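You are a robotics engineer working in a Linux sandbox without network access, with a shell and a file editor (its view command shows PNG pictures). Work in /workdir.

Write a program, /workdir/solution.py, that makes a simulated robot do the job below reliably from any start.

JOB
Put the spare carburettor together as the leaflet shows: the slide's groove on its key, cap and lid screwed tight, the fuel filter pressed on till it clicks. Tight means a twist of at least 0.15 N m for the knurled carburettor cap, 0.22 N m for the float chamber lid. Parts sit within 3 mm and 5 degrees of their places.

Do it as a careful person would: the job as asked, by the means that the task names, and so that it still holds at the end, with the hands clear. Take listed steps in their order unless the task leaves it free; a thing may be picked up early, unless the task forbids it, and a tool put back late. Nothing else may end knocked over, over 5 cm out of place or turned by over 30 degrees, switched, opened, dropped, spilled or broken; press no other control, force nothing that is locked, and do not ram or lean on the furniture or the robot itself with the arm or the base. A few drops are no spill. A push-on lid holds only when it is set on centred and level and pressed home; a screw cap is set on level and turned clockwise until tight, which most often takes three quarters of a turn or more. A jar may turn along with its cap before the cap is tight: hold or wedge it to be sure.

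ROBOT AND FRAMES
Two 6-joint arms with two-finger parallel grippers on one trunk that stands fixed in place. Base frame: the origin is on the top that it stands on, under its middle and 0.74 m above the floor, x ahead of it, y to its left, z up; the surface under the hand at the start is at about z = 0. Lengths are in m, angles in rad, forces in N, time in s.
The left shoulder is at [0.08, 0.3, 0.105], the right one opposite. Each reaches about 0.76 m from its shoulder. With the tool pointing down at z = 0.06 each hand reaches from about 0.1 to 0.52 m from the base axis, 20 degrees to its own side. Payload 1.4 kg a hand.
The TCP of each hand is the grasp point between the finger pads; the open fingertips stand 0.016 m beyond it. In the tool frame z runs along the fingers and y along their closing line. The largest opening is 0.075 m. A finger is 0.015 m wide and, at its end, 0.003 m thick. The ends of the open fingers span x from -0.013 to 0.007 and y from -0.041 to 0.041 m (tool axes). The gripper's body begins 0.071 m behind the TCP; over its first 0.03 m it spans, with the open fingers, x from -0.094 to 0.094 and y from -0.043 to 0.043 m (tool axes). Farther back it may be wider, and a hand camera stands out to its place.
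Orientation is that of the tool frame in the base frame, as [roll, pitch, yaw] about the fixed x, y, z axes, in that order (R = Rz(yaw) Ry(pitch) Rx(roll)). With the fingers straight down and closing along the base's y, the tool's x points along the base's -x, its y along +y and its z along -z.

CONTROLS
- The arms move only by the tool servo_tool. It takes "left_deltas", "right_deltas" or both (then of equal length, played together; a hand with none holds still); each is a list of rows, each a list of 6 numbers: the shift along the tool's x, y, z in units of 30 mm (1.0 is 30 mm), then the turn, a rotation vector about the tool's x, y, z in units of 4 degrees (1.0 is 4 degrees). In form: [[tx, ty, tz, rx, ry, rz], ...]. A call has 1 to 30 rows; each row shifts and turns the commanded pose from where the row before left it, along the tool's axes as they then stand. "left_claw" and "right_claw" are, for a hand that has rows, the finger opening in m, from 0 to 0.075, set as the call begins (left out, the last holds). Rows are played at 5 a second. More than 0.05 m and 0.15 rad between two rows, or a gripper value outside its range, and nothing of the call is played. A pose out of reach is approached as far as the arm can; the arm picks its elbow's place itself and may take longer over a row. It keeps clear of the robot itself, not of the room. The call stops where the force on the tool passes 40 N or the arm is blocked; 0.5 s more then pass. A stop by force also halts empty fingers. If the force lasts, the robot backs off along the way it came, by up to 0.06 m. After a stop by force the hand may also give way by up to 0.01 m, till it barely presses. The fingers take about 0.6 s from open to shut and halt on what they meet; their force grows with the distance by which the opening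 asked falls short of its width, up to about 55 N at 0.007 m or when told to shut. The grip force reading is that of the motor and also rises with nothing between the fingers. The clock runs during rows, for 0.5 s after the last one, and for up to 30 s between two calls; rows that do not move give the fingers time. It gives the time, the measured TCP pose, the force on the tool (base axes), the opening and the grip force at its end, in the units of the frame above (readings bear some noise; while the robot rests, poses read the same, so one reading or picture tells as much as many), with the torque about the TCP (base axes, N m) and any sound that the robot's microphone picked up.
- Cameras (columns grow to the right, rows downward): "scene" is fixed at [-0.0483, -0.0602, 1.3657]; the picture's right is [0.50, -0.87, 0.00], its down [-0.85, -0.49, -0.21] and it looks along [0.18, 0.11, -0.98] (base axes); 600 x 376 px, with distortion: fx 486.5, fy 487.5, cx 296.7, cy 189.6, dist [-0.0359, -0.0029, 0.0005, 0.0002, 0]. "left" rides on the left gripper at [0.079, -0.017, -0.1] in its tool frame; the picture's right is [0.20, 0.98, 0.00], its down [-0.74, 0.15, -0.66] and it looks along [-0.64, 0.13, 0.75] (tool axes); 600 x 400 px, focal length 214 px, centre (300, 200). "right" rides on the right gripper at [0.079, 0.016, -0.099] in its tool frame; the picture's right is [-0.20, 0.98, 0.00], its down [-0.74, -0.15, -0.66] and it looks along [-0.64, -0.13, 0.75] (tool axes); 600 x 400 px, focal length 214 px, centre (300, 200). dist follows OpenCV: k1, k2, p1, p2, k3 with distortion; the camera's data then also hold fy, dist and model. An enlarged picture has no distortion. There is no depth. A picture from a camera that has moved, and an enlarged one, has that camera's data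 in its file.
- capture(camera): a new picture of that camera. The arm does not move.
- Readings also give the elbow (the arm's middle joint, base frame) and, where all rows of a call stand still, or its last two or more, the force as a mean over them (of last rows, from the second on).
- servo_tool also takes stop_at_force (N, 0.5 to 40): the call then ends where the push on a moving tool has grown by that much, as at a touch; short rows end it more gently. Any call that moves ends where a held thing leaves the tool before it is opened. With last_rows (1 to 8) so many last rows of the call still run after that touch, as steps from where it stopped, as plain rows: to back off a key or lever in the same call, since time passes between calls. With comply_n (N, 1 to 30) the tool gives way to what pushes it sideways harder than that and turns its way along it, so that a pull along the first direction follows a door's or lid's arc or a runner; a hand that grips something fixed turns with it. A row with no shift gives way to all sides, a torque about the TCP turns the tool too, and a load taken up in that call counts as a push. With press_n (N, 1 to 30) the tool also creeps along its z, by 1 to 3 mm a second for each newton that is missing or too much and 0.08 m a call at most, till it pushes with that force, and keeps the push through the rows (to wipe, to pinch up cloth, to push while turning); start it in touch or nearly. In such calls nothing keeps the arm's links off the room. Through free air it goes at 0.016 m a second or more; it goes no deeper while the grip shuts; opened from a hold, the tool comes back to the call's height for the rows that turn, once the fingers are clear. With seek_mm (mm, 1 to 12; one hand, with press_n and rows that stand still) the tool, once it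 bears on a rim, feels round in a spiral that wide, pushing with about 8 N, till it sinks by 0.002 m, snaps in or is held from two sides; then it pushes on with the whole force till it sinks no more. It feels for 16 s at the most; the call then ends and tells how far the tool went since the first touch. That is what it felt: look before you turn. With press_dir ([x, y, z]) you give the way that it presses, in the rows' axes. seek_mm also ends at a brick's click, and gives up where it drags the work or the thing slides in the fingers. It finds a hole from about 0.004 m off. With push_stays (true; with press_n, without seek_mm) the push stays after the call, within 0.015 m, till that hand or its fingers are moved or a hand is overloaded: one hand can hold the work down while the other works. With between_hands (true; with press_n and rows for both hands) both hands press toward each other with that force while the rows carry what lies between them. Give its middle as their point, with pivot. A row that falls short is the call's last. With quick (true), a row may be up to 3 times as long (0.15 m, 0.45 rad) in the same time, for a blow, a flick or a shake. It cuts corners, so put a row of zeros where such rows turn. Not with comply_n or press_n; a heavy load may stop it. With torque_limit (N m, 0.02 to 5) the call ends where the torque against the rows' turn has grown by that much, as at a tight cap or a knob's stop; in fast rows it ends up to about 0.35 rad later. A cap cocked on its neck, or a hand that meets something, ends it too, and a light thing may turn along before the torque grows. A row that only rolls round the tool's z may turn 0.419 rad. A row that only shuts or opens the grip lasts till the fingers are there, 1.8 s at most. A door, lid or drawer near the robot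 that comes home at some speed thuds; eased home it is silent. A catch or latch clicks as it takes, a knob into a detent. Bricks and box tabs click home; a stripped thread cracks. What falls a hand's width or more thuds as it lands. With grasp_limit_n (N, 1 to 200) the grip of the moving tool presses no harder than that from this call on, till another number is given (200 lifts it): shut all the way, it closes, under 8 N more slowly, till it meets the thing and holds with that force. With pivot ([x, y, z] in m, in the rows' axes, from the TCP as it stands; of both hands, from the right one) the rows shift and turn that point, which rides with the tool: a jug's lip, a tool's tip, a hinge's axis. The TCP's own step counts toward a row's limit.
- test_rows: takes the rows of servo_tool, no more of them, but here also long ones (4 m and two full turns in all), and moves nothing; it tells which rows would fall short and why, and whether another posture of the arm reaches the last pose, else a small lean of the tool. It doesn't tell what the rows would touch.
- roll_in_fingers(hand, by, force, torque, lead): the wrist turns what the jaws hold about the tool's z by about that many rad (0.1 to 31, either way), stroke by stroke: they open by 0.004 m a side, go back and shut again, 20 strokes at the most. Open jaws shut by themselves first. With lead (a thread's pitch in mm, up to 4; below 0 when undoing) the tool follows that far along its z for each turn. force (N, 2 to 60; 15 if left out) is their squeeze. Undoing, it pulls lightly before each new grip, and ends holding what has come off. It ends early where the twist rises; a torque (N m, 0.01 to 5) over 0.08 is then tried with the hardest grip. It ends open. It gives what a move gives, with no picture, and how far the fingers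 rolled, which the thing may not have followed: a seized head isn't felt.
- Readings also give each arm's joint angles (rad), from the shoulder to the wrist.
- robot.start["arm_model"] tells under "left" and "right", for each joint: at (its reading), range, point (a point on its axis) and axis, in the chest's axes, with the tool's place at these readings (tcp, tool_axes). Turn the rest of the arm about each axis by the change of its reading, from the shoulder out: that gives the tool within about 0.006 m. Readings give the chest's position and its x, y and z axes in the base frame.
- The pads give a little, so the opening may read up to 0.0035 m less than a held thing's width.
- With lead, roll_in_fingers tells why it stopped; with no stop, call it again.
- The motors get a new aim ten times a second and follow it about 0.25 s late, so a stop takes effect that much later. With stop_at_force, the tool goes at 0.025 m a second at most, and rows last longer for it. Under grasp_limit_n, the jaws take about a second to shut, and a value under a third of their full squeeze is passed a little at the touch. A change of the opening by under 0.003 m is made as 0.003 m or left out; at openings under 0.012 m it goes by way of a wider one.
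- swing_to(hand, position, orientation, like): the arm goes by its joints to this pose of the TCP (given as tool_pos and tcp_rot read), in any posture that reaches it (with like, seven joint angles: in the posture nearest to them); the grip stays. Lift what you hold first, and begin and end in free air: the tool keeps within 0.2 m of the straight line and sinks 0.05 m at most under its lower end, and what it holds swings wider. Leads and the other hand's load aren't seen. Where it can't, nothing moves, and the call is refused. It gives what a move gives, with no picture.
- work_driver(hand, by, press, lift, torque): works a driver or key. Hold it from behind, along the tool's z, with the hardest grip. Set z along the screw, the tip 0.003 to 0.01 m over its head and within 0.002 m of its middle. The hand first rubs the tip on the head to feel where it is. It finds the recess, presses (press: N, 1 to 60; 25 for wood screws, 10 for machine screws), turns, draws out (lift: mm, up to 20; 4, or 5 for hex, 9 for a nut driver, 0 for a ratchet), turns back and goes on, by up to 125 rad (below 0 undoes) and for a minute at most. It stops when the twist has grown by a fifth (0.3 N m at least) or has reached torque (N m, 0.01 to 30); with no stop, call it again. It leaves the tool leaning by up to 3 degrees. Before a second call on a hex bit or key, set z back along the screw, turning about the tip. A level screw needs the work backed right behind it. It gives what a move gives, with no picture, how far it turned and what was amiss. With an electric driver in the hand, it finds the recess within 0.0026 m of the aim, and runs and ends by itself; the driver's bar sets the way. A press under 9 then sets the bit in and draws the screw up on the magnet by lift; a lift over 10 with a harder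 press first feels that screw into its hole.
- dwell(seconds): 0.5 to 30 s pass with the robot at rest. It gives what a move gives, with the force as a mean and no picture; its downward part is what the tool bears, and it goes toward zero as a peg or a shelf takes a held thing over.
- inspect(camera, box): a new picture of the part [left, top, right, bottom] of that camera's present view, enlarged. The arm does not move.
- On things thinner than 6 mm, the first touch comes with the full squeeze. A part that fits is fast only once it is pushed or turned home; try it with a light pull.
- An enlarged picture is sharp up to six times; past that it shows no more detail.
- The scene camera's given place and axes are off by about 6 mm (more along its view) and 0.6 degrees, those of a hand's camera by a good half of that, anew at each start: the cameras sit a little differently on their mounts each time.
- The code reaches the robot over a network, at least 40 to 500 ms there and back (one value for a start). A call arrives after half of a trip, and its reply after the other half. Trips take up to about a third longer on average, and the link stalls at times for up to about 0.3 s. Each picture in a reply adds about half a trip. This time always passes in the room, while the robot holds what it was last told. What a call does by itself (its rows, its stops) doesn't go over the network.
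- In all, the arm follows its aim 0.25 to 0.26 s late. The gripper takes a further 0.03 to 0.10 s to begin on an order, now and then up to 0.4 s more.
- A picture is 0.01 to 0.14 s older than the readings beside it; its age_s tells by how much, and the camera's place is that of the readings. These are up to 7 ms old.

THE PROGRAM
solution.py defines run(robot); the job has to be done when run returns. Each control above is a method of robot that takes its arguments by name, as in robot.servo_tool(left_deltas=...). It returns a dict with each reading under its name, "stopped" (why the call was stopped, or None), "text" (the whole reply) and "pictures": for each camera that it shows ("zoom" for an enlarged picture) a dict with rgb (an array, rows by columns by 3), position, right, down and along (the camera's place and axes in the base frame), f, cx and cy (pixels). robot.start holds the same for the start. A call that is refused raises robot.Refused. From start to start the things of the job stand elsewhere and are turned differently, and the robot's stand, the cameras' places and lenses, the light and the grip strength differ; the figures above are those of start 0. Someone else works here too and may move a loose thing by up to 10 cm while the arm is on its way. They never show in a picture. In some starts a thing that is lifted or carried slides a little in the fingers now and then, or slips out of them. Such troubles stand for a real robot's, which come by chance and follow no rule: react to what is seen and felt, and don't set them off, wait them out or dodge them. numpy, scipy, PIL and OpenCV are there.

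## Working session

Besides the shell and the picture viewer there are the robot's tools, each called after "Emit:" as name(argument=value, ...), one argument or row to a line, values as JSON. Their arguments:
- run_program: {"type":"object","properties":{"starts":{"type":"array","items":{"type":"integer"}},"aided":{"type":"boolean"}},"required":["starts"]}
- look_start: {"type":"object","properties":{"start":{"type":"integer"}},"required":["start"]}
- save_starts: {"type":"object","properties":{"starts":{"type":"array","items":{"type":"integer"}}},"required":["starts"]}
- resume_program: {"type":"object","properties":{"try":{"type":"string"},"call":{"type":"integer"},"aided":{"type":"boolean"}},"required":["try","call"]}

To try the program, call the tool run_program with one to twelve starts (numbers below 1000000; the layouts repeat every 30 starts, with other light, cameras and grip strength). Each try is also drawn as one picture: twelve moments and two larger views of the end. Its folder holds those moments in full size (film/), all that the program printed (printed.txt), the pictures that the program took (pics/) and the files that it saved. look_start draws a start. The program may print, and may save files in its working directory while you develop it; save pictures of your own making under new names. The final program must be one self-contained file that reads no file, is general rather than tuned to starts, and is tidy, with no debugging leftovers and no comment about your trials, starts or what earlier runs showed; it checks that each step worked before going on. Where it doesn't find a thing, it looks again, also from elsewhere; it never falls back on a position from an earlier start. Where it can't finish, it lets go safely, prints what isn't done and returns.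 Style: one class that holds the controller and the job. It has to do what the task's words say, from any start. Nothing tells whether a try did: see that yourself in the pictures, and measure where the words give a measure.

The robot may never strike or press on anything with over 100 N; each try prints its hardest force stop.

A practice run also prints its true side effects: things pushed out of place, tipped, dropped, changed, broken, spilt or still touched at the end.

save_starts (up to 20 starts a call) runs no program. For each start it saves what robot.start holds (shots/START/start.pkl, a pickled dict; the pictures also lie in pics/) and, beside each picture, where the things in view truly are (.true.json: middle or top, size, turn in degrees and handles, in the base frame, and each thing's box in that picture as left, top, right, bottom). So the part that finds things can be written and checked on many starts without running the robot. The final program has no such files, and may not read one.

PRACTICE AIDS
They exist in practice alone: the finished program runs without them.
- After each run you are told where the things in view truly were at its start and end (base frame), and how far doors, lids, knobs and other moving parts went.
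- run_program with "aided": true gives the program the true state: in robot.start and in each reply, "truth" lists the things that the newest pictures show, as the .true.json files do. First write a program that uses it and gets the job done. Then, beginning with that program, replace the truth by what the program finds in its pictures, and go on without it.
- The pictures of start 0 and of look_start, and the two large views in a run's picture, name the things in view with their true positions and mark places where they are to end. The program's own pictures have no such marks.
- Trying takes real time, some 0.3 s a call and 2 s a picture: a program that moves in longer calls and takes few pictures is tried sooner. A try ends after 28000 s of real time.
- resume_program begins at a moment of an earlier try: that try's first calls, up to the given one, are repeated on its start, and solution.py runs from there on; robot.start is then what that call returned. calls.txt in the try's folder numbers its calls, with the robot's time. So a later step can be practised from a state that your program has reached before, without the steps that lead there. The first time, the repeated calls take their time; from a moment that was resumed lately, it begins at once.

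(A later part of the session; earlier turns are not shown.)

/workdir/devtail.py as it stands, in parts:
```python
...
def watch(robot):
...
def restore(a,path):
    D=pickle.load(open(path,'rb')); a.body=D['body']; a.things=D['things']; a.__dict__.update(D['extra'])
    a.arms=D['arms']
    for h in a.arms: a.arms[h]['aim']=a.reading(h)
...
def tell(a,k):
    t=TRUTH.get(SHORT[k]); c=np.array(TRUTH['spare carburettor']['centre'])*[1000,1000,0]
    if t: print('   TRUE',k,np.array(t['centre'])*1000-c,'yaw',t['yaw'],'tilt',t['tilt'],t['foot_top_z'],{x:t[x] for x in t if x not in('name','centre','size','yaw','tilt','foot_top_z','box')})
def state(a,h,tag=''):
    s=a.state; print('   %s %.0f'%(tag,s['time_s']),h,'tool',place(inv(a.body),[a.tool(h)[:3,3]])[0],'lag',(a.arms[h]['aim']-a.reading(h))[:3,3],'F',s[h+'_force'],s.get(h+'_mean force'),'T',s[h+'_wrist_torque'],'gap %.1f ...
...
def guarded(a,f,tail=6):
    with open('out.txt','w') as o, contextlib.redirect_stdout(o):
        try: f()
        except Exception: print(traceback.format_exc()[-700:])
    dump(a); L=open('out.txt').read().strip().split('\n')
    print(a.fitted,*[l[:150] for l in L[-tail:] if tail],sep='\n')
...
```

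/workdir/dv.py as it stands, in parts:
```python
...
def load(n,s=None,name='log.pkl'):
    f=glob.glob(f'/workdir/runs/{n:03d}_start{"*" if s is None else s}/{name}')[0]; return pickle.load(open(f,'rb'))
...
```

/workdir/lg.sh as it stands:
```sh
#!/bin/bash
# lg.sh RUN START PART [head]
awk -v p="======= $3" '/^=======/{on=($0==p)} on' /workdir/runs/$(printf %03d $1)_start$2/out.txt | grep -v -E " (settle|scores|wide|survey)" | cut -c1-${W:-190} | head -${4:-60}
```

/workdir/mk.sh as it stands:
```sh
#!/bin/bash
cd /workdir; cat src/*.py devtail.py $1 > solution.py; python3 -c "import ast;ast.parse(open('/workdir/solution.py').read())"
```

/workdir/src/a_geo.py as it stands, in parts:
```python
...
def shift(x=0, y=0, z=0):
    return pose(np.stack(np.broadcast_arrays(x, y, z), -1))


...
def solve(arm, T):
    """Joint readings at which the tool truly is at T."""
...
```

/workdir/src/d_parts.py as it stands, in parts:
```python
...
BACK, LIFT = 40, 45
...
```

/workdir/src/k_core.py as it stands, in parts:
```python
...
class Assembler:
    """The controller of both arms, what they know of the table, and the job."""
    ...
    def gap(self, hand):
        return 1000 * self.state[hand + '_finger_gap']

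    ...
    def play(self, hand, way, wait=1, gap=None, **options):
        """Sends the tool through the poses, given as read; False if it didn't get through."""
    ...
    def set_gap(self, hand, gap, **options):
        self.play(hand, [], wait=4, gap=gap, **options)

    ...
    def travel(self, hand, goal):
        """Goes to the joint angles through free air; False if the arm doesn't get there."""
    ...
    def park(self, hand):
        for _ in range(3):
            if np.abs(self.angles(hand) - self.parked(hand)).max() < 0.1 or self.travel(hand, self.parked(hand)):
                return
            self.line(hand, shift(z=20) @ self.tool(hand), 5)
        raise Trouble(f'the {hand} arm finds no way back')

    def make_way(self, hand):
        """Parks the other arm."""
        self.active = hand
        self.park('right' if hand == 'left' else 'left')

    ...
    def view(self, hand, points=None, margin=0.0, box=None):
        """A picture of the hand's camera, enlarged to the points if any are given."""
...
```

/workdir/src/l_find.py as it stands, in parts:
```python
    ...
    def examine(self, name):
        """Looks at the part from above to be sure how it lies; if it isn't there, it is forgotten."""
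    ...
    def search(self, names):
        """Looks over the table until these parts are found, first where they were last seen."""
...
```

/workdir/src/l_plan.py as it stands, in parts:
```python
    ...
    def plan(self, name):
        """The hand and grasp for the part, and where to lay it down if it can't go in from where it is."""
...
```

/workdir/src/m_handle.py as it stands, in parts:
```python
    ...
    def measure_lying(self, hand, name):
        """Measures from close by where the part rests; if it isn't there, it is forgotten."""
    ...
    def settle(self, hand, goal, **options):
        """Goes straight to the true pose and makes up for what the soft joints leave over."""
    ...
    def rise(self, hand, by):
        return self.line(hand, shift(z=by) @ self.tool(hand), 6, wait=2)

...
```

```bash
cd /workdir; for s in 0 3 5 7 8 10 14; do echo "--- $s"; ./lg.sh 27 $s washer 24 | grep -v " body "; done; grep -h HEARD runs/027_start*/out.txt
```

```text
--- 0
======= washer
  824 #408 spot 0.71 washer [ 307.99 -246.96   18.  ] 1.14
  824 #408 plan washer right [0. 0.] 13.00 0.22 0.33 None
  836 #411 lying washer 0.72 [ 0.24  2.64 -1.74  0.1  -0.54 -0.86]
  842 #415 lying washer 0.69 [-0.32  0.18 -0.08 -0.18 -0.03  0.32]
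  850 #419 grip 50.50 6.00
  853 #421 held washer 0.63 [ 0.13 -0.35 -0.01] [ 0.21 -0.14  0.14] 50.50 6.30
  853 #421 seat ease 0.55 66
  861 #424 held washer 0.60 [ 0.14 -0.87  0.04] [-0.29 -0.09  0.31] 50.50 6.40
  867 #429 held washer 0.63 [-0.35  0.9  -0.01] [ 0.34  0.09 -0.36] 50.50 6.30
  879 #437 sunk [0.62 0.69 1.16 0.94 0.9  1.14]
  879 #438 held washer 0.83 [3.27 1.78 0.3 ] [-0.04 -0.05 -1.44] 50.50 5.00
  879 #438 inserted 2.58 66 False
  886 #443 site washer 0.51 [ 0.54  0.29  4.78 -2.69  4.76  0.  ]
CHECK FAILED washer 66.57542761071973
   TRUE washer [  1. -31.  68.] yaw -138.0 tilt 12 [0.06, 0.075] {}
  886 #443 plan washer left [60.  0.] 14.50 -0.01 -0.13 None
  909 #449 lying washer 0.39 [-1.33 -1.96  1.65  0.52  3.69  0.98]
 1144 #529 spot 0.00 None [ 53.68 625.46  15.  ] False
 1220 #559 spot 0.44 washer [247.64 -37.95  15.  ] 10.34
 1220 #560 spot 0.49 washer [276.83 -48.16  15.  ] 27.37
--- 3
======= washer
  930 #453 spot 0.78 washer [ 230.9  -293.55   18.  ] 2.56
  930 #453 plan washer right [0. 0.] 14.50 0.32 0.23 None
  943 #456 lying washer 0.71 [ 0.08  0.02 -0.48  1.66  2.16 -3.63]
  948 #460 lying washer 0.71 [-0.38 -0.31  0.29  0.17  0.14 -0.3 ]
  955 #463 grip 50.20 6.10
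  957 #465 held washer 0.64 [0.26 0.04 0.  ] [ 0.56 -0.13 -0.65] 50.20 5.50
  957 #465 seat ease 0.84 66
  965 #468 held washer 0.64 [-0.13 -0.55 -0.01] [-0.22 -0.04  0.38] 50.20 6.20
  971 #473 held washer 0.68 [-0.17  0.14 -0.01] [ 0.01 -0.06 -0.06] 50.20 5.60
  983 #481 sunk [-0.59  0.37  0.56  0.11 -0.15  0.03]
  983 #482 held washer 0.80 [ 3.7  -0.17  0.24] [-0.42 -0.12 -1.71] 50.20 4.00
  983 #482 inserted 1.73 66 False
  990 #487 site washer 0.92 [ 0.12  0.24  0.4  -0.05 -1.3  -0.  ]
   TRUE washer [  0. -32.  63.] yaw -124.0 tilt 0 [0.062, 0.064] {}
CHECKPOINT washer 487
--- 5
======= washer
  824 #410 spot 0.72 washer [ 226.44 -319.61   18.  ] 1.51
  824 #410 plan washer right [0. 0.] 14.50 0.36 0.25 None
  835 #413 lying washer 0.69 [ 1.82  0.19 -1.13 -1.62 -0.17  1.12]
  840 #417 lying washer 0.69 [-0.3   0.57  0.24 -0.11  0.01  0.04]
  848 #421 grip 50.50 7.10
  850 #423 held washer 0.67 [-0.4  -0.2  -0.01] [-0.28 -0.08  0.34] 50.50 7.30
  850 #423 seat ease 0.98 66
  858 #426 held washer 0.63 [-0.14 -0.44 -0.  ] [-0.17 -0.02  0.28] 50.50 6.40
  864 #431 held washer 0.67 [-0.07  0.22 -0.01] [ 0.09 -0.01 -0.15] 50.50 6.20
  876 #439 sunk [-0.08  0.63 -0.03  0.54 -0.11  0.75]
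  876 #440 held washer 0.79 [-0.73  0.69  0.  ] [ 0.03 -0.1  -0.17] 50.50 6.70
  876 #440 inserted 0.92 66 False
  882 #445 site washer 0.91 [ 0.04  0.1   0.21  0.29  0.35 -0.  ]
   TRUE washer [  0. -32.  63.] yaw -133.0 tilt 0 [0.062, 0.064] {}
CHECKPOINT washer 445
--- 7
======= washer
  721 #395 spot 0.76 washer [ 304.33 -396.82   18.  ] 8.08
  721 #395 plan washer right [340.   5.] 14.50 0.13 0.18 None
  730 #398 lying washer 0.70 [ 1.63 -0.95 -1.51  6.8   4.28 -1.41]
  735 #402 lying washer 0.72 [-1.01  0.47  0.73  0.42  0.16 -1.26]
  742 #406 grip 50.50 5.50
  744 #408 held washer 0.64 [0.17 0.02 0.1 ] [ 0.49 -0.08  0.76] 50.50 5.90
  744 #408 seat ease 0.77 66
  752 #411 held washer 0.60 [-0.32  0.06 -0.19] [ 0.03 -0.03  0.04] 50.50 5.90
  754 #414 held washer 0.64 [0.08 0.09 0.04] [ 0.03  0.02 -0.05] 50.50 5.60
  763 #421 sunk [-0.13  0.12 -0.1   0.27  0.63  0.38]
  763 #422 held washer 0.80 [ 0.34 -8.4   0.45] [-0.01 -0.04 -0.65] 50.50 4.70
  763 #422 inserted 1.03 66 False
  769 #427 site washer 0.75 [-0.01  0.14  3.64 -6.46 -0.23 -0.  ]
   TRUE washer [  0. -31.  67.] yaw -136.0 tilt 10 [0.06, 0.074] {}
CHECKPOINT washer 427
--- 8
======= washer
  728 #398 spot 0.72 washer [ 309.49 -235.38   18.  ] 1.17
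  728 #398 plan washer right [0. 0.] 13.00 0.14 0.33 None
  739 #401 lying washer 0.68 [ 0.43  1.96 -2.13 -0.3  -0.52  0.3 ]
  744 #405 lying washer 0.68 [-0.23  0.86 -0.18 -0.34 -0.15  0.51]
  751 #409 grip 50.60 5.90
  754 #411 held washer 0.63 [ 0.24 -0.42  0.01] [ 0.32 -0.13  0.26] 50.60 6.00
  754 #411 seat ease 0.47 66
  761 #414 held washer 0.61 [-0.26  0.07 -0.01] [-0.01  0.01  0.05] 50.60 6.90
  766 #419 held washer 0.63 [-0.76  0.88  0.02] [ 0.12 -0.14 -0.37] 50.60 6.10
  776 #427 sunk [-0.23  1.32  0.78  0.65  0.01 -0.02]
  776 #428 held washer 0.79 [-0.43 -9.22 -0.32] [-0.09  0.09 -0.35] 50.60 5.30
  776 #428 inserted 0.33 66 False
  783 #433 site washer 0.64 [-0.98 -0.03  4.13 -5.49 -2.83 -0.01]
   TRUE washer [ -1. -31.  67.] yaw -140.0 tilt 10 [0.062, 0.073] {}
CHECKPOINT washer 433
--- 10
======= washer
  980 #532 spot 0.73 washer [ 210.76 -312.02   18.  ] 0.90
  980 #532 plan washer right [320.   5.] 13.00 -0.24 -0.08 None
  993 #535 lying washer 0.79 [ 1.43  0.66 -0.69  0.73  1.58  2.37]
  998 #539 lying washer 0.76 [-0.93 -0.36 -0.01 -0.12 -0.03  0.26]
 1005 #542 grip 50.70 5.80
 1008 #544 held washer 0.68 [-0.31 -0.43 -0.18] [ 0.89 -0.18  0.63] 50.70 6.00
 1008 #544 seat ease 0.58 66
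 1020 #548 held washer 0.64 [0.24 0.28 0.14] [-0.03  0.06  0.12] 50.70 6.20
 1026 #553 held washer 0.65 [0.07 0.1  0.04] [-0.02  0.01 -0.  ] 50.70 5.90
 1038 #561 sunk [-0.17 -0.6   0.76  0.82 -0.52 -0.24]
 1038 #562 held washer 0.73 [0.47 1.73 0.15] [-0.28 -0.11 -0.32] 50.70 5.80
 1038 #562 inserted 0.06 66 False
 1046 #567 site washer 0.75 [ 0.29 -0.68  1.37 -0.98 -1.9  -0.  ]
   TRUE washer [  0. -33.  63.] yaw 98.0 tilt 0 [0.062, 0.064] {}
CHECKPOINT washer 567
--- 14
======= washer
  855 #387 spot 0.75 washer [ 257.43 -316.23   18.  ] 1.03
  855 #387 plan washer right [0. 0.] 13.00 0.33 0.33 None
  867 #390 lying washer 0.65 [ 1.71 -0.25 -2.3   0.32  1.36  0.3 ]
  873 #394 lying washer 0.67 [-0.5  -0.17 -0.04 -0.37 -0.01  0.45]
  881 #397 grip 49.50 5.90
  884 #399 held washer 0.65 [-0.26 -0.26 -0.01] [-0.08 -0.15 -0.12] 49.50 5.50
  884 #399 seat ease 0.64 66
  894 #403 held washer 0.60 [ 0.14 -0.75 -0.01] [-0.24 -0.08  0.2 ] 49.20 3.80
  901 #408 held washer 0.62 [-0.08  0.07 -0.04] [ 0.03 -0.01 -0.05] 49.20 3.30
  915 #416 sunk [-0.2   0.26  0.32 -1.21 -1.35 -0.19]
  915 #417 held washer 0.79 [-1.09  1.67  0.01] [ 0.3  -0.04 -0.47] 49.20 4.70
  915 #417 inserted 0.28 66 False
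  922 #422 site washer 0.93 [-0.17  0.02  0.23 -0.12  0.23  0.  ]
   TRUE washer [  0. -32.  63.] yaw -164.0 tilt 0 [0.062, 0.064] {}
CHECKPOINT washer 422
   HEARD #738 ['heard: snap']
   HEARD #564 ['heard: snap']
   HEARD #619 ['heard: snap']
   HEARD #660 ['heard: snap']
   HEARD #607 ['heard: snap']
   HEARD #599 ['heard: snap']
```

```bash
cd /workdir; cat >> devtail.py <<'EOF'
def start_no():
    import os,re
    m=re.search(r'start(\d+)',os.getcwd())
    return int(m.group(1)) if m else None
def start_match(robot):
    for s in range(20):
        st=pickle.load(open(f'/workdir/shots/{s}/start.pkl','rb'))
        if np.allclose(st['pictures']['scene']['position'],robot.start['pictures']['scene']['position'],atol=1e-4): return s
def quick(robot,run=27):
    """fresh start with the calibration of an earlier run on the same start"""
    s=start_match(robot); a=Assembler(watch(robot)); restore(a,f'/workdir/runs/{run:03d}_start{s}/after_prepare.pkl')
    for h in a.HANDS: a.park(h)
    return a,s
EOF
cat > x10.py <<'EOF'
def run(robot):
    a,s=quick(robot)
    def f():
        a.examine('washer'); hand,grasp,rest=a.plan('washer'); arm=a.arms[hand]
        a.make_way(hand); a.set_gap(hand,66,grasp_limit_n=200)
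        a.travel(hand,solve(arm,a.things['washer'][0]@grasp@shift(z=-BACK)))
        for back in (14,0):
            a.measure_lying(hand,'washer'); a.settle(hand,a.things['washer'][0]@grasp@shift(z=-back),step=8)
        if s in (0,3,5):
            a.play(hand,[],wait=8,gap=0,grasp_limit_n=2); r=[(a.gap(hand),a.state[hand+'_finger_force'])]
        else:
            r=[]
            for g in (55,{8:50.4,10:49.8,14:49.2}[s]):
                a.play(hand,[],wait=6,gap=g); r.append((g,a.gap(hand),a.state[hand+'_finger_force']))
            a.rise(hand,10); tell(a,'washer'); a.view(hand); tell(a,'washer'); a.rise(hand,-9.5)
        a.set_gap(hand,66); a.rise(hand,40); print(r)
    guarded(a,f,3)
EOF
./mk.sh x10.py
```

```text
(no output)
```

Emit:
run_program(
  starts=[0,3,5,8,10,14],
  aided=true,
)

```text
start 0: the program ran to its end; ended at 39 s after 17 calls; force stops 0; side effects: none; picture: runs/028_start0/film.png
truly, at the start (base frame, m): spare carburettor middle [0.285, 0.077, 0.046], turned -90.0 degrees; throttle slide middle [0.207, 0.473, 0.017], turned -106.0 degrees; jet needle middle [0.385, 0.297, 0.033], turned -90.0 degrees; slide spring middle [0.391, 0.221, 0.005], turned -11.0 degrees; brass float middle [0.197, -0.235, 0.018], turned -164.0 degrees; red fibre washer middle [0.3, -0.233, 0.018], turned -90.0 degrees; float chamber lid middle [0.405, -0.192, 0.022], turned -144.0 degrees; fuel filter middle [0.461, -0.055, 0.01], turned -133.0 degrees; slide parts board middle [0.345, 0.342, 0.023], turned -90.0 degrees; float parts board middle [0.345, -0.188, 0.01], turned -90.0 degrees; carburettor leaflet middle [0.614, 0.039, 0.133], turned -95.0 degrees
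truly, at the end (base frame, m): spare carburettor middle [0.285, 0.077, 0.046], turned -90.0 degrees; jet needle middle [0.385, 0.297, 0.033], turned -90.0 degrees; slide spring middle [0.391, 0.221, 0.005], turned -11.0 degrees; brass float middle [0.197, -0.235, 0.018], turned -164.0 degrees; red fibre washer middle [0.3, -0.234, 0.018], turned -90.0 degrees; knurled carburettor cap middle [0.252, 0.4, 0.022], turned -18.0 degrees; float chamber lid middle [0.405, -0.192, 0.022], turned -144.0 degrees; fuel filter middle [0.461, -0.055, 0.01], turned -133.0 degrees; float parts board middle [0.345, -0.188, 0.01], turned -90.0 degrees; slide parts board middle [0.345, 0.342, 0.023], turned -90.0 degrees; carburettor leaflet middle [0.614, 0.039, 0.133], turned -95.0 degrees
[]
   28 #12 lying washer 0.69 [-0.03 -0.66  0.18 -0.28 -0.06  0.33]
   31 #14 settle [-0.1   0.05 -0.17  0.06 -0.32  0.22]
[(50.7, 4.6)]

start 3: the program ran to its end; ended at 39 s after 18 calls; force stops 0; side effects: cb gasket broken; picture: runs/028_start3/film.png
truly, at the start (base frame, m): spare carburettor middle [0.235, 0.027, 0.046], turned -90.0 degrees; throttle slide middle [0.394, 0.316, 0.01], turned -80.0 degrees; jet needle middle [0.316, 0.288, 0.033], turned -83.0 degrees; slide spring middle [0.41, 0.284, 0.013], turned -89.0 degrees; brass float middle [0.382, -0.093, 0.018], turned 59.0 degrees; red fibre washer middle [0.236, -0.274, 0.018], turned -87.0 degrees; knurled carburettor cap middle [0.376, 0.161, 0.013], turned 174.0 degrees; float chamber lid middle [0.138, -0.144, 0.013], turned 88.0 degrees; fuel filter middle [0.423, -0.255, 0.01], turned -159.0 degrees; slide parts board middle [0.271, 0.328, 0.023], turned -83.0 degrees; float parts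 board middle [0.279, -0.228, 0.01], turned -87.0 degrees; carburettor leaflet middle [0.564, 0.045, 0.133], turned -90.0 degrees
truly, at the end (base frame, m): spare carburettor middle [0.235, 0.027, 0.046], turned -90.0 degrees; throttle slide middle [0.394, 0.316, 0.01], turned -80.0 degrees; jet needle middle [0.316, 0.288, 0.033], turned -83.0 degrees; slide spring middle [0.41, 0.284, 0.013], turned -89.0 degrees; brass float middle [0.382, -0.093, 0.018], turned 59.0 degrees; red fibre washer middle [0.236, -0.275, 0.018], turned -87.0 degrees; knurled carburettor cap middle [0.376, 0.161, 0.013], turned 174.0 degrees; float chamber lid middle [0.138, -0.144, 0.013], turned 88.0 degrees; fuel filter middle [0.423, -0.255, 0.01], turned -159.0 degrees; float parts board middle [0.279, -0.228, 0.01], turned -87.0 degrees; slide parts board middle [0.271, 0.328, 0.023], turned -83.0 degrees
[]
   27 #12 lying washer 0.70 [ 0.38 -0.25 -0.15 -0.29  0.05  0.51]
   31 #15 settle [ 0.66  0.61  0.3  -0.27 -0.08 -0.01]
[(50.6, 5.3)]

start 5: the program ran to its end; ended at 38 s after 18 calls; force stops 0; side effects: cb gasket broken; picture: runs/028_start5/film.png
truly, at the start (base frame, m): spare carburettor middle [0.235, -0.023, 0.046], turned -90.0 degrees; throttle slide middle [0.436, 0.229, 0.017], turned -179.0 degrees; slide spring middle [0.278, 0.133, 0.013], turned -108.0 degrees; brass float middle [0.362, -0.291, 0.027], turned -7.0 degrees; red fibre washer middle [0.25, -0.333, 0.018], turned -90.0 degrees; knurled carburettor cap middle [0.21, 0.222, 0.022], turned 114.0 degrees; float chamber lid middle [0.155, -0.4, 0.013], turned -92.0 degrees; fuel filter middle [0.35, -0.149, 0.01], turned -64.0 degrees; float parts board middle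 [0.295, -0.288, 0.01], turned -90.0 degrees; slide parts board middle [0.261, 0.291, 0.023], turned -80.0 degrees; carburettor leaflet middle [0.576, -0.042, 0.133], turned -89.0 degrees
truly, at the end (base frame, m): spare carburettor middle [0.235, -0.023, 0.046], turned -90.0 degrees; throttle slide middle [0.436, 0.229, 0.017], turned -179.0 degrees; slide spring middle [0.278, 0.133, 0.013], turned -108.0 degrees; brass float middle [0.362, -0.291, 0.027], turned -7.0 degrees; red fibre washer middle [0.25, -0.332, 0.018], turned -90.0 degrees; knurled carburettor cap middle [0.21, 0.222, 0.022], turned 114.0 degrees; float chamber lid middle [0.155, -0.4, 0.013], turned -92.0 degrees; fuel filter middle [0.35, -0.149, 0.01], turned -64.0 degrees; float parts board middle [0.295, -0.288, 0.01], turned -90.0 degrees; slide parts board middle [0.261, 0.291, 0.023], turned -80.0 degrees; carburettor leaflet middle [0.576, -0.042, 0.133], turned -89.0 degrees
[]
   26 #12 lying washer 0.69 [-0.08 -0.34 -0.23 -0.13 -0.06  0.13]
   30 #15 settle [ 0.5  -0.53 -0.7   0.07 -0.09  0.05]
[(50.5, 5.9)]

start 8: the program ran to its end; ended at 40 s after 22 calls; force stops 0; side effects: none; picture: runs/028_start8/film.png
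truly, at the start (base frame, m): spare carburettor middle [0.285, 0.077, 0.046], turned -90.0 degrees; throttle slide middle [0.455, 0.241, 0.017], turned -93.0 degrees; jet needle middle [0.385, 0.297, 0.033], turned -90.0 degrees; slide spring middle [0.272, 0.35, 0.022], turned -9.0 degrees; brass float middle [0.202, -0.118, 0.018], turned 40.0 degrees; red fibre washer middle [0.3, -0.233, 0.018], turned -90.0 degrees; knurled carburettor cap middle [0.361, 0.2, 0.013], turned 161.0 degrees; float chamber lid middle [0.427, -0.028, 0.013], turned -66.0 degrees; fuel filter middle [0.358, -0.13, 0.019], turned 126.0 degrees; slide parts board middle [0.345, 0.342, 0.023], turned -90.0 degrees; float parts board middle [0.345, -0.188, 0.01], turned -90.0 degrees; carburettor leaflet middle [0.604, 0.116, 0.133], turned -91.0 degrees
truly, at the end (base frame, m): spare carburettor middle [0.285, 0.077, 0.046], turned -90.0 degrees; throttle slide middle [0.455, 0.241, 0.017], turned -93.0 degrees; jet needle middle [0.385, 0.297, 0.033], turned -90.0 degrees; slide spring middle [0.272, 0.35, 0.022], turned -9.0 degrees; brass float middle [0.202, -0.118, 0.018], turned 40.0 degrees; red fibre washer middle [0.299, -0.233, 0.018], turned -90.0 degrees; knurled carburettor cap middle [0.361, 0.2, 0.013], turned 161.0 degrees; float chamber lid middle [0.427, -0.028, 0.013], turned -66.0 degrees; fuel filter middle [0.356, -0.13, 0.019], turned 180.0 degrees; float parts board middle [0.345, -0.188, 0.01], turned -90.0 degrees; slide parts board middle [0.345, 0.342, 0.023], turned -90.0 degrees; carburettor leaflet middle [0.604, 0.116, 0.133], turned -91.0 degrees
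[]
   TRUE washer [  15. -310.   26.] yaw -90.0 tilt 0 [0.026, 0.027] {}
   TRUE washer [  15. -310.   26.] yaw -90.0 tilt 0 [0.026, 0.027] {}
[(55, 55.199999999999996, 0.1), (50.4, 50.8, 2.7)]

start 10: the program ran to its end; ended at 39 s after 19 calls; force stops 0; side effects: none; picture: runs/028_start10/film.png
truly, at the start (base frame, m): spare carburettor middle [0.285, 0.027, 0.046], turned -90.0 degrees; throttle slide middle [0.213, 0.224, 0.017], turned 23.0 degrees; jet needle middle [0.422, 0.292, 0.033], turned -83.0 degrees; slide spring middle [0.425, 0.321, 0.022], turned -130.0 degrees; brass float middle [0.44, -0.283, 0.018], turned -176.0 degrees; red fibre washer middle [0.215, -0.318, 0.018], turned -98.0 degrees; knurled carburettor cap middle [0.382, 0.287, 0.022], turned -172.0 degrees; float chamber lid middle [0.26, -0.125, 0.013], turned 119.0 degrees; fuel filter middle [0.474, -0.221, 0.01], turned 57.0 degrees; slide parts board middle [0.377, 0.331, 0.023], turned -83.0 degrees; float parts board middle [0.265, -0.28, 0.01], turned -98.0 degrees; carburettor leaflet middle [0.614, 0.057, 0.133], turned -87.0 degrees
truly, at the end (base frame, m): spare carburettor middle [0.285, 0.027, 0.046], turned -90.0 degrees; throttle slide middle [0.213, 0.224, 0.017], turned 23.0 degrees; jet needle middle [0.422, 0.292, 0.033], turned -83.0 degrees; slide spring middle [0.425, 0.321, 0.022], turned -130.0 degrees; brass float middle [0.44, -0.283, 0.018], turned -176.0 degrees; red fibre washer middle [0.214, -0.318, 0.018], turned -98.0 degrees; knurled carburettor cap middle [0.382, 0.287, 0.022], turned -172.0 degrees; float chamber lid middle [0.26, -0.125, 0.013], turned 119.0 degrees; fuel filter middle [0.474, -0.221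, 0.01], turned 57.0 degrees; float parts board middle [0.265, -0.28, 0.01], turned -98.0 degrees; slide parts board middle [0.377, 0.331, 0.023], turned -83.0 degrees
[]
   TRUE washer [ -70. -345.   27.] yaw -98.0 tilt 0 [0.026, 0.028] {}
   TRUE washer [ -70. -345.   27.] yaw -98.0 tilt 0 [0.026, 0.028] {}
[(55, 54.699999999999996, 0.1), (49.8, 49.6, 13.3)]

start 14: the program ran to its end; ended at 47 s after 22 calls; force stops 0; side effects: none; picture: runs/028_start14/film.png
truly, at the start (base frame, m): spare carburettor middle [0.285, 0.027, 0.046], turned -90.0 degrees; throttle slide middle [0.299, 0.381, 0.026], turned -7.0 degrees; jet needle middle [0.383, 0.297, 0.033], turned -73.0 degrees; slide spring middle [0.408, 0.399, 0.022], turned 147.0 degrees; brass float middle [0.466, -0.259, 0.018], turned 34.0 degrees; red fibre washer middle [0.261, -0.318, 0.018], turned -100.0 degrees; knurled carburettor cap middle [0.449, 0.248, 0.018], turned -106.0 degrees; float chamber lid middle [0.424, -0.095, 0.013], turned -178.0 degrees; fuel filter middle [0.388, -0.274, 0.019], turned 157.0 degrees; slide parts board middle [0.332, 0.328, 0.023], turned -73.0 degrees; float parts board middle [0.313, -0.281, 0.01], turned -100.0 degrees; carburettor leaflet middle [0.627, 0.001, 0.133], turned -89.0 degrees
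truly, at the end (base frame, m): spare carburettor middle [0.285, 0.027, 0.046], turned -90.0 degrees; throttle slide middle [0.299, 0.381, 0.026], turned -7.0 degrees; jet needle middle [0.383, 0.297, 0.033], turned -73.0 degrees; slide spring middle [0.408, 0.399, 0.022], turned 147.0 degrees; brass float middle [0.466, -0.259, 0.018], turned 34.0 degrees; red fibre washer middle [0.262, -0.318, 0.018], turned -100.0 degrees; knurled carburettor cap middle [0.449, 0.248, 0.018], turned -106.0 degrees; float chamber lid middle [0.424, -0.095, 0.013], turned -178.0 degrees; fuel filter middle [0.386, -0.274, 0.019], turned 171.0 degrees; float parts board middle [0.313, -0.281, 0.01], turned -100.0 degrees; slide parts board middle [0.332, 0.328, 0.023], turned -73.0 degrees
[]
   TRUE washer [ -23. -345.   27.] yaw -100.0 tilt 0 [0.026, 0.028] {}
   TRUE washer [ -23. -345.   27.] yaw -100.0 tilt 0 [0.026, 0.028] {}
[(55, 55.0, 0.1), (49.2, 49.7, 4.2)]
```

```bash
cd /workdir; echo "--- 1"; ./lg.sh 27 1 cap 50; echo "--- 2"; ./lg.sh 27 2 spring 30; echo "--- 9";  ./lg.sh 27 9 spring 30; for s in 0 3 5 7 8 10 14; do grep " grip " runs/027_start$s/out.txt | awk '{printf "%s/%s  ",$4,$5}'; echo; done
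```

```text
--- 1
======= cap
  451 #235 spot 0.59 cap [338.24 183.89  10.94] 0.96
  451 #235 plan cap left [ 0. -5.] 14.50 -0.03 0.19 None
  460 #238 lying cap 0.62 [ 2.39 -0.1  -1.18  0.17 -1.14 -0.41]
  465 #242 lying cap 0.62 [-0.24 -0.72  0.57 -0.03 -0.12 -0.08]
  473 #246 grip 34.30 16.90
  476 #248 held cap 0.57 [-0.46  0.14  0.25] [-1.29  0.35 -0.21] 34.30 16.40
  476 #248 seat ease 0.52 86
  482 #250 body 0.72 [ 0.    0.21  0.23 -0.03 -0.02  0.09]
  482 #251 held cap 0.57 [ 0.15  0.06 -0.08] [ 0.15 -0.07 -0.16] 34.30 16.60
  487 #255 body 0.74 [-0.5  -0.15  0.3  -0.02 -0.04  0.01]
  487 #256 held cap 0.59 [ 0.   -0.02  0.  ] [-0.04  0.01  0.04] 34.30 16.10
  497 #263 sunk [-0.25  0.27  0.78  1.12  1.74  2.65  2.68]
  497 #264 held cap 0.64 [ 0.07 -4.91  0.02] [-0.73 -0.03  0.02] 34.30 16.10
  497 #264 inserted 2.75 86 False
  502 #266 strokes left [  65. -155.]
  509 #269 lying cap 0.33 [-0.33  3.26 -0.63  0.11 -3.23  0.03]
  513 #272 body 0.42 [ 0.49  0.85 -0.23  0.02 -0.   -0.07]
  513 #273 site cap 0.25 [-0.96  0.84  7.09  1.73 -1.14 -0.  ]
  518 #275 body 0.34 [-0.37 -0.16  0.06 -0.01  0.   -0.76]
  518 #276 site cap 0.19 [-0.29  0.74 -2.29  0.17 -0.78  0.  ]
  524 #278 body 0.44 [-0.3  -0.32 -0.63  0.01 -0.01  0.12]
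  524 #279 site cap 0.38 [-0.94  0.84  9.35  0.55 -0.6   0.  ]
CHECK FAILED cap None
   TRUE cap [ -3.  32. 101.] yaw 7.0 tilt 13 [0.083, 0.12] {}
  531 #283 spot 0.17 lid [250.66  75.05  15.  ] 88.68
  546 #288 spot 0.35 cap [320.84 183.58  15.  ] 84.12
  562 #293 spot 0.73 float [ 134.14 -162.68   15.  ] 0.33
  562 #294 spot 0.37 lid [312.5  -38.63  15.  ] 16.67
  570 #297 spot 0.30 cap [255.95  89.59  15.  ] 89.06
  586 #302 spot 0.31 cap [272.4  201.32  15.  ] 88.23
  708 #346 spot 0.33 lid [251.32 185.65  15.  ] 77.37
  723 #351 spot 0.18 cap [259.05  72.86  15.  ] 89.53
  802 #375 spot 0.19 lid [ 56.6  602.21  15.  ] 92.64
  814 #381 spot 0.83 float [ 136.16 -199.7    15.  ] 0.07
  860 #399 spot 0.69 float [ 142.16 -160.61   15.  ] 0.23
  891 #408 spot 0.66 float [ 136.11 -157.29   15.  ] 0.33
  897 #411 spot 0.70 float [ 143.21 -160.94   15.  ] 0.22
  913 #416 spot 0.34 cap [291.18 173.2   15.  ] 94.32
TROUBLE the cap is not to be seen
--- 2
======= spring
  447 #212 spot 0.80 spring [313.91 114.77  12.76] 0.36
  447 #212 plan spring left [0. 0.] 13.00 0.25 0.34 None
  460 #215 lying spring 0.80 [ 0.78  0.25  0.96  0.27 -0.11  0.05]
  466 #219 lying spring 0.82 [-0.66  0.07  0.54  0.18 -0.18  0.09]
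  474 #223 grip 10.50 10.40
  477 #225 held spring 0.75 [ 0.11 -0.1   0.  ] [-0.55 -0.03 -0.36] 10.50 10.40
  477 #225 seat ease 0.56 76
  486 #228 body 0.68 [ 0.29  0.22 -0.86  0.04 -0.    0.21]
  486 #229 held spring 0.64 [-0.46 -0.48 -0.02] [-1.57  0.26  2.14] 10.50 10.00
  491 #233 body 0.67 [ 0.01  0.31 -1.06  0.06 -0.04  0.13]
  491 #234 held spring 0.62 [-0.04  1.78  0.02] [-0.99  0.29  1.88] 10.50 10.70
  508 #247 blocked 0.00 [ 0.11  1.08  0.84  0.78  0.71  0.37  0.69  0.36 -0.1   0.41  1.63  2.77  3.92]
  508 #248 held spring 0.61 [-0.19  0.14  0.03] [-0.05  0.15 -0.13] 10.50 10.20
  508 #248 inserted 4.00 76 False
  511 #250 body 0.68 [ 0.43  0.51 -1.02  0.03  0.    0.27]
  511 #251 held spring 0.67 [ 0.53  1.83 -0.17] [ 0.42 -0.34  0.19] 10.50 10.50
  516 #255 body 0.70 [ 0.76  0.64 -0.83  0.04 -0.02  0.39]
  516 #256 held spring 0.71 [ 0.23 -0.42 -0.07] [-0.17 -0.01  0.06] 10.50 10.10
  534 #270 blocked -0.00 [-0.07  0.65  0.38  0.23  0.5   0.81  1.23  0.89  0.63  1.45  1.61  2.76  3.07]
  534 #271 held spring 0.59 [-0.56  0.28  0.19] [-0.41  0.45 -0.58] 10.70 10.10
  534 #271 inserted 3.64 76 False
  537 #273 body 0.69 [ 0.19  0.55 -0.74  0.03 -0.02  0.23]
  537 #274 held spring 0.70 [ 0.88  2.   -0.49] [ 0.6  -0.51 -0.06] 10.50 10.30
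  543 #278 body 0.71 [ 0.41  0.52 -0.78  0.02 -0.03  0.31]
  543 #279 held spring 0.69 [ 0.18 -0.32 -0.1 ] [-0.05  0.   -0.02] 10.50 10.50
  562 #294 sunk [-0.17  0.39  0.43  0.36  0.51  1.34  0.21  1.02  0.65  0.22  1.56  2.09  2.62]
  562 #295 held spring 0.56 [ 0.05  3.43 -0.06] [ 0.38  0.01 -0.99] 10.70 10.80
  562 #295 inserted 3.57 76 False
  565 #297 body 0.70 [ 0.16  0.62 -0.93  0.04 -0.03  0.15]
--- 9
======= spring
  611 #329 spot 0.80 spring [297.64 418.65  20.24] 1.58
  611 #329 plan spring left [320. -10.] 13.00 -0.03 0.20 None
  622 #332 lying spring 0.81 [ 3.44 -0.33  0.27 -0.86  0.28  2.33]
  628 #336 lying spring 0.82 [-0.03 -0.53  1.2   0.27  0.21  0.05]
  636 #340 grip 10.50 10.80
  639 #342 held spring 0.71 [ 0.15  1.55 -0.2 ] [-0.87  0.43  1.37] 10.50 11.60
  639 #342 seat ease 0.58 76
  648 #345 body 0.67 [ 1.07  0.54 -0.14 -0.    0.02  0.24]
  648 #346 held spring 0.77 [ 0.48  0.29 -0.63] [ 0.33 -0.2  -0.34] 10.50 10.70
  652 #349 body 0.66 [ 1.16  0.18  0.28  0.01 -0.01  0.11]
  652 #350 held spring 0.75 [ 0.2  -0.27 -0.27] [ 0.09 -0.04 -0.21] 10.50 10.50
  668 #362 blocked 1.54 [-0.08  0.62  1.01  0.4   0.49  0.93  0.44 -0.12  0.56  0.96  2.2   2.85]
  668 #363 held spring 0.57 [ 0.41  9.32 -0.75] [ 4.2  -0.45 -3.13] 10.50 11.00
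  668 #363 inserted 6.59 76 False
  670 #365 body 0.66 [ 0.81 -0.03  0.18 -0.02  0.01  0.06]
  670 #366 held spring 0.73 [-0.57 -5.89  1.21] [-1.81  0.33  0.81] 10.50 10.90
  676 #370 body 0.66 [ 1.01  0.    0.4  -0.06  0.02  0.24]
  676 #371 held spring 0.80 [-0.11 -0.03  0.19] [-0.05  0.05  0.05] 10.50 10.70
  696 #386 sunk [-0.17  0.36  0.56 -0.04 -0.19  0.34  0.19 -0.18 -0.83 -0.19  0.25 -0.01  1.17]
  696 #387 held spring 0.50 [ 1.26 35.64 -2.66] [ 9.27 -1.13 -8.9 ] 10.50 11.30
  696 #387 inserted 7.31 76 False
  700 #389 body 0.65 [ 0.46 -0.5   0.51 -0.05  0.02  0.05]
  700 #390 held spring 0.67 [ -0.57 -35.06   2.89] [-9.2   1.06  8.91] 10.50 10.70
  708 #394 body 0.65 [ 0.43 -0.29  0.26 -0.04 -0.   -0.01]
  708 #395 held spring 0.79 [-0.2   0.28  0.23] [-0.12  0.08  0.28] 10.50 11.10
  725 #408 blocked 3.08 [-0.26  0.28  0.42  0.87 -0.43  0.56 -0.4   0.14  0.41  1.59  2.73]
  725 #409 held spring 0.63 [ 0.36  8.72 -0.82] [ 3.67 -0.5  -2.77] 10.50 11.70
  725 #409 inserted 7.47 76 False
  728 #411 body 0.65 [ 1.11  0.05  0.47 -0.04  0.02  0.13]
19.40/16.00  5.80/55.20  10.00/26.00  34.20/16.10  8.70/13.30  50.50/6.00  
19.40/15.80  19.00/16.20  19.00/16.50  5.80/55.10  10.90/5.20  33.90/15.90  8.60/14.80  50.20/6.10  49.90/16.10  18.70/55.20  
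19.20/16.40  5.70/58.30  11.30/7.60  34.00/16.80  8.60/11.10  50.50/7.10  49.70/16.70  18.40/58.00  
19.00/19.80  5.70/50.30  11.00/10.60  34.20/19.40  8.00/35.10  50.50/5.50  50.20/18.80  18.60/50.10  
19.30/16.70  6.10/56.00  10.50/6.70  33.80/16.80  8.40/31.20  50.60/5.90  50.00/16.50  18.70/56.00  
19.00/16.70  6.10/56.60  10.50/6.60  11.20/7.60  34.00/15.90  8.50/21.50  50.70/5.80  49.30/16.40  18.40/56.80  
19.00/16.20  5.80/59.70  11.20/8.60  34.20/16.80  8.80/15.40  49.50/5.90  49.90/16.30  18.30/60.40  
```

```bash
cd /workdir; echo "--- 13"; ./lg.sh 27 13 slide 50; echo "--- 19"; ./lg.sh 27 19 slide 50; cat sh.py
```

```text
--- 13
======= slide
  257 #112 spot 0.00 None [145.67 390.72  17.09] False
  266 #117 spot 0.77 slide [159.91 301.53  15.  ] 0.60
  272 #120 spot 0.79 slide [158.04 295.96  18.  ] 0.32
  272 #120 plan slide left [180.  20.] 13.00 -1.37 -0.46 None
  288 #124 lying slide 0.59 [ 0.06  0.13  0.55 -2.21  4.72  0.08]
  293 #128 spot 0.71 slide [155.71 296.77  17.61] 2.71
  293 #128 plan slide left [300. -30.] 14.50 -1.29 -0.68 None
  308 #132 lying slide 0.74 [ 0.39 -1.02 -2.01  3.09 -1.9   0.12]
3, in follow
    return self.play(hand, tool_at(arm, solve(arm, way)), **options)
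           ~~~~~~~~~^^^^^^^^^^^^^^^^^^^^^^^^^^^^^^^^^^^^^^^^^^^^^^^^
  File "solution.py", line 853, in play
    self.state = self.robot.servo_tool(**{hand + '_deltas': rows[first:first + 30]}, **options)
                 ~~~~~~~~~~~~~~~~~~~~~^^^^^^^^^^^^^^^^^^^^^^^^^^^^^^^^^^^^^^^^^^^^^^^^^^^^^^^^^
  File "solution.py", line 1714, in g
    r=f(**kw); CALLS[0]+=1
    return self._answer()
           ~~~~~~~~~~~~^^
Refused: row 1 steps farther than a row can; nothing moved

--- 19
======= slide
  278 #107 spot 0.73 slide [195.53 415.53  10.13] 89.51
  278 #107 plan slide left [180.  50.] 13.00 -1.01 -0.63 (array([160., 120.,   0.]), array([0., 0., 1.]))
   ! servo_tool None ["left hand out of reach, approached as far as the arm can: row 12 (row 12: the arm would meet the robot's body; short by 0.012 m and 0.035 rad)"]
  325 #114 spot 0.77 slide [194.99 415.25   9.85] 88.65
  325 #114 plan slide left [  0. -55.] 13.00 -1.62 -1.10 (array([160.,  20.,   0.]), array([0., 0., 1.]))
  356 #117 lying slide 0.64 [-1.71  0.22 -2.12 -0.01  2.43 -0.  ]
  361 #121 lying slide 0.69 [-1.62 -0.13  0.57  0.04  0.31  0.  ]
  368 #125 grip 19.10 20.10
  371 #127 held slide 0.73 [-0.01 -2.46  0.03] [-0.57 -0.03  0.69] 19.10 19.60
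  385 #130 held slide 0.63 [-0.02 -2.15  0.3 ] [-0.13 -0.04 -0.66] 19.10 20.40
  396 #137 lying slide 0.55 [ -0.31   0.87  -0.32   1.1   -1.66 -63.62]
  416 #143 spot 0.55 slide [161.61  19.17  17.91] 0.77
TROUBLE no hand can bring the slide from where it lies
from dv import *
n=int(sys.argv[1]); s=None if len(sys.argv)<3 or sys.argv[2]=='-' else int(sys.argv[2]); L=load(n,s)['log']
sel=sys.argv[3] if len(sys.argv)>3 else ':'
if sel[0] in '-:0123456789[': L=eval('L[%s]'%sel) if ':' in sel else [L[i] for i in eval(sel+',')]
else: L=[e for e in L if any(k in e['tag'] for k in sel.split(','))]
if len(sys.argv)>4: L=eval('L[%s]'%sys.argv[4])
cols=min(len(L),4 if len(L)>6 else 3); show(L,cols=cols,scale=.62 if cols==4 else .8,r=.8); print(len(L))
```

```bash
cd /workdir; python3 sh.py 27 2 'held spring' '0:8'; cp v/a.png v/b.png; python3 sh.py 27 1 'held cap,lying cap,site cap' '3:9'; ./lg.sh 27 2 spring 80 | grep -E "inserted|site|CHECK|TRUE|plan";  ./lg.sh 27 9 spring 120 | grep -E "inserted|site|CHECK|TRUE|plan"; for s in 0 1 3 5 7 8 10 14 19 13; do echo S$s; grep -E "inserted|site |CHECK F" runs/027_start$s/out.txt | cut -c7-90; done | head -150
```

```text
8
6
  447 #212 plan spring left [0. 0.] 13.00 0.25 0.34 None
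  508 #248 inserted 4.00 76 False
  534 #271 inserted 3.64 76 False
  562 #295 inserted 3.57 76 False
  590 #319 inserted 3.37 76 False
  599 #324 site spring 0.31 [-0.13 -0.31 17.03 -0.89 -1.25 -0.  ]
  605 #327 site spring 0.15 [-0.01  0.03 -2.01 -0.29 -0.07 -0.  ]
  610 #330 site spring 0.28 [-0.14 -0.3  16.98 -0.73 -0.76  0.  ]
CHECK FAILED spring None
   TRUE spring [-4. 29. 93.] yaw -134.0 tilt 44 [0.078, 0.108] {}
  611 #329 plan spring left [320. -10.] 13.00 -0.03 0.20 None
  668 #363 inserted 6.59 76 False
  696 #387 inserted 7.31 76 False
  725 #409 inserted 7.47 76 False
  751 #431 inserted 0.52 76 False
  762 #436 site spring 0.71 [-0.23  0.18  9.64 -3.92 -1.94  0.  ]
CHECK FAILED spring 75.63664201570678
   TRUE spring [ 0. 30. 79.] yaw 15.0 tilt 0 [0.066, 0.092] {}
  762 #436 plan spring left [330. -15.] 14.50 -0.61 -0.34 None
S0
#144 inserted 1.62 70 False
#149 site slide 0.99 [-0.02  0.07 -0.88 -0.72 -0.14 -0.  ]
#197 inserted -0.72 58 False
#202 site needle 0.78 [-0.03  0.02  0.03 -0.15 -0.22 -0.  ]
#251 inserted 2.98 82 False
#256 site spring 0.67 [ 0.01  0.21  1.88 -1.46  1.04 -0.  ]
#289 inserted -0.56 86 False
#354 site cap 0.61 [-0.16 -0.49 -1.75 -0.07 -0.2   0.  ]
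#400 inserted -0.19 45 False
#405 site float 0.81 [-0.2   0.06 -0.84 -0.19 -0.27  0.  ]
#438 inserted 2.58 66 False
#443 site washer 0.51 [ 0.54  0.29  4.78 -2.69  4.76  0.  ]
FAILED washer 66.57542761071973
S1
#131 inserted 1.35 70 False
#136 site slide 0.98 [ 0.04  0.05  0.09 -0.5   0.29  0.  ]
#184 inserted 0.09 58 False
#189 site needle 0.88 [ 0.05  0.04  0.04 -0.35  0.48  0.  ]
#227 inserted 0.80 76 False
#232 site spring 0.71 [-0.24  0.15  4.81 -1.94 -1.95 -0.  ]
#264 inserted 2.75 86 False
#273 site cap 0.25 [-0.96  0.84  7.09  1.73 -1.14 -0.  ]
#276 site cap 0.19 [-0.29  0.74 -2.29  0.17 -0.78  0.  ]
#279 site cap 0.38 [-0.94  0.84  9.35  0.55 -0.6   0.  ]
FAILED cap None
S3
#189 inserted 1.51 70 False
#194 site slide 0.83 [-0.04 -0.02  0.11  0.01 -0.24  0.  ]
#243 inserted -0.33 58 False
#248 site needle 0.74 [-0.11  0.05 -0.91 -0.34 -0.86 -0.  ]
#286 inserted 0.18 76 False
#291 site spring 0.48 [-0.25 -0.37  5.66  3.06 -2.13 -0.  ]
#328 inserted 0.40 86 False
#398 site cap 0.44 [ 0.68  0.8  -0.55  1.   -0.89  0.  ]
#445 inserted 1.61 45 False
#450 site float 0.81 [ 0.01  0.52 -1.58  0.13  0.14  0.  ]
#482 inserted 1.73 66 False
#487 site washer 0.92 [ 0.12  0.24  0.4  -0.05 -1.3  -0.  ]
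#519 inserted 1.33 66 False
#580 site lid 0.63 [-0.4   0.29  1.27 -0.45 -0.08  0.  ]
#621 inserted 0.49 78 True
#627 site filter 0.63 [ 0.01 -0.17  0.83 -0.55  0.04 -0.  ]
S5
#149 inserted 1.88 70 False
#154 site slide 0.80 [-0.01  0.02  0.07 -0.29  0.11  0.  ]
#202 inserted -0.84 58 False
#207 site needle 0.88 [-0.    0.05 -0.01 -0.45  0.01  0.  ]
#245 inserted 0.27 76 False
#250 site spring 0.48 [ 0.03  0.07  1.05 -0.58 -0.15  0.  ]
#284 inserted 0.11 86 False
#356 site cap 0.56 [-0.55  0.37 -1.39 -0.56 -0.23 -0.  ]
#402 inserted 2.17 45 False
#407 site float 0.86 [ 0.29  0.28 -1.25  0.09  0.12  0.  ]
#440 inserted 0.92 66 False
#445 site washer 0.91 [ 0.04  0.1   0.21  0.29  0.35 -0.  ]
#479 inserted 0.47 66 False
#610 site lid 0.60 [-0.69 -0.62  0.86  1.29  0.33  0.  ]
#662 inserted 1.59 78 True
#667 site filter 0.75 [-0.15  0.1   1.27 -0.    0.21  0.  ]
S7
#138 inserted -1.54 70 False
#143 site slide 0.99 [ 0.04  0.02  0.11 -0.2   0.41  0.  ]
#187 inserted 0.81 58 False
#192 site needle 0.84 [-0.01 -0.01 -0.08 -0.22 -0.25  0.  ]
#231 inserted -1.44 76 False
#236 site spring 0.58 [-0.61  0.15  1.03  0.1  -0.44 -0.  ]
#270 inserted -0.89 86 False
#342 site cap 0.57 [-0.74  0.56 -0.22 -0.42 -0.48 -0.  ]
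#387 inserted 2.68 45 False
#392 site float 0.85 [-0.09 -0.36 -1.29  0.1  -0.18  0.  ]
#422 inserted 1.03 66 False
#427 site washer 0.75 [-0.01  0.14  3.64 -6.46 -0.23 -0.  ]
#461 inserted 1.86 66 False
#568 site lid 0.63 [-0.53 -0.31  0.37  0.61  0.29 -0.  ]
#609 inserted 1.73 78 True
#614 site filter 0.71 [-0.18 -0.29  1.63 -0.25  0.08 -0.  ]
S8
#134 inserted -1.65 70 False
#139 site slide 0.98 [ 0.04 -0.04  0.15  0.36  0.28 -0.  ]
#187 inserted -0.56 58 False
#192 site needle 0.91 [-0.01  0.02 -0.99 -0.27 -0.17  0.  ]
#232 inserted 1.92 76 False
#237 site spring 0.48 [-0.44  0.24  4.68 -1.96 -3.58 -0.  ]
#269 inserted -0.45 86 False
#338 site cap 0.57 [ 0.17  0.92 -0.78  0.76  0.01 -0.  ]
#390 inserted -0.18 45 False
#395 site float 0.82 [ 0.37 -0.07 -0.75 -0.1   0.16 -0.  ]
#428 inserted 0.33 66 False
#433 site washer 0.64 [-0.98 -0.03  4.13 -5.49 -2.83 -0.01]
#481 inserted 4.66 66 False
#498 inserted 1.15 66 False
#561 site lid 0.61 [ 0.04  0.66  0.99 -0.57  0.71  0.  ]
#601 inserted 2.08 78 True
#606 site filter 0.74 [-0.12 -0.17  1.63  0.98  1.04  0.  ]
S10
#144 inserted 0.49 70 False
#149 site slide 0.89 [-0.01  0.04  0.9  -0.37 -0.28  0.  ]
#197 inserted -0.42 58 False
#202 site needle 0.92 [-0.03  0.04 -0.06 -0.31 -0.39 -0.  ]
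#241 inserted 7.00 76 False
#258 inserted 16.14 76 False
#274 inserted 11.42 76 False
#296 inserted 7.50 76 False
#320 inserted 4.27 76 False
#368 inserted 1.87 76 False
#373 site spring 0.66 [ 0.03  0.14  2.96 -1.63 -0.17  0.  ]
#406 inserted 0.51 86 False
#478 site cap 0.64 [-0.23  0.85 -1.16 -0.53 -0.14  0.  ]
#524 inserted 0.10 45 False
#529 site float 0.87 [-0.15 -0.08 -1.38  0.24 -0.41  0.  ]
#562 inserted 0.06 66 False
#567 site washer 0.75 [ 0.29 -0.68  1.37 -0.98 -1.9  -0.  ]
#599 inserted 1.63 66 False
#696 site lid 0.63 [-0.33  0.28  1.35 -0.47 -0.04 -0.  ]
#740 inserted 1.92 78 True
#745 site filter 0.67 [ 0.11  0.12  0.82 -0.23  0.25  0.  ]
S14
#130 inserted 1.74 70 False
#135 site slide 0.86 [ 0.01 -0.02  0.91  0.38 -0.04 -0.  ]
#183 inserted 0.84 58 False
#188 site needle 0.87 [ 0.01 -0.04  0.    0.34  0.09 -0.  ]
#227 inserted 2.31 76 False
#232 site spring 0.70 [-0.32  0.15  6.66 -3.52 -2.49  0.  ]
#265 inserted 1.07 86 False
#333 site cap 0.68 [ 0.22  0.38 -1.21 -0.25  0.19 -0.  ]
#379 inserted 1.12 45 False
#384 site float 0.81 [ 0.02 -0.12 -1.14 -0.05 -0.36 -0.  ]
#417 inserted 0.28 66 False
#422 site washer 0.93 [-0.17  0.02  0.23 -0.12  0.23  0.  ]
#457 inserted 1.08 66 False
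#525 site lid 0.62 [-0.12  0.19  0.82 -0.8  -0.8   0.  ]
#566 inserted 1.75 78 True
#571 site filter 0.77 [-0.22 -0.37  1.48  0.9   0.12  0.  ]
S19
S13
```

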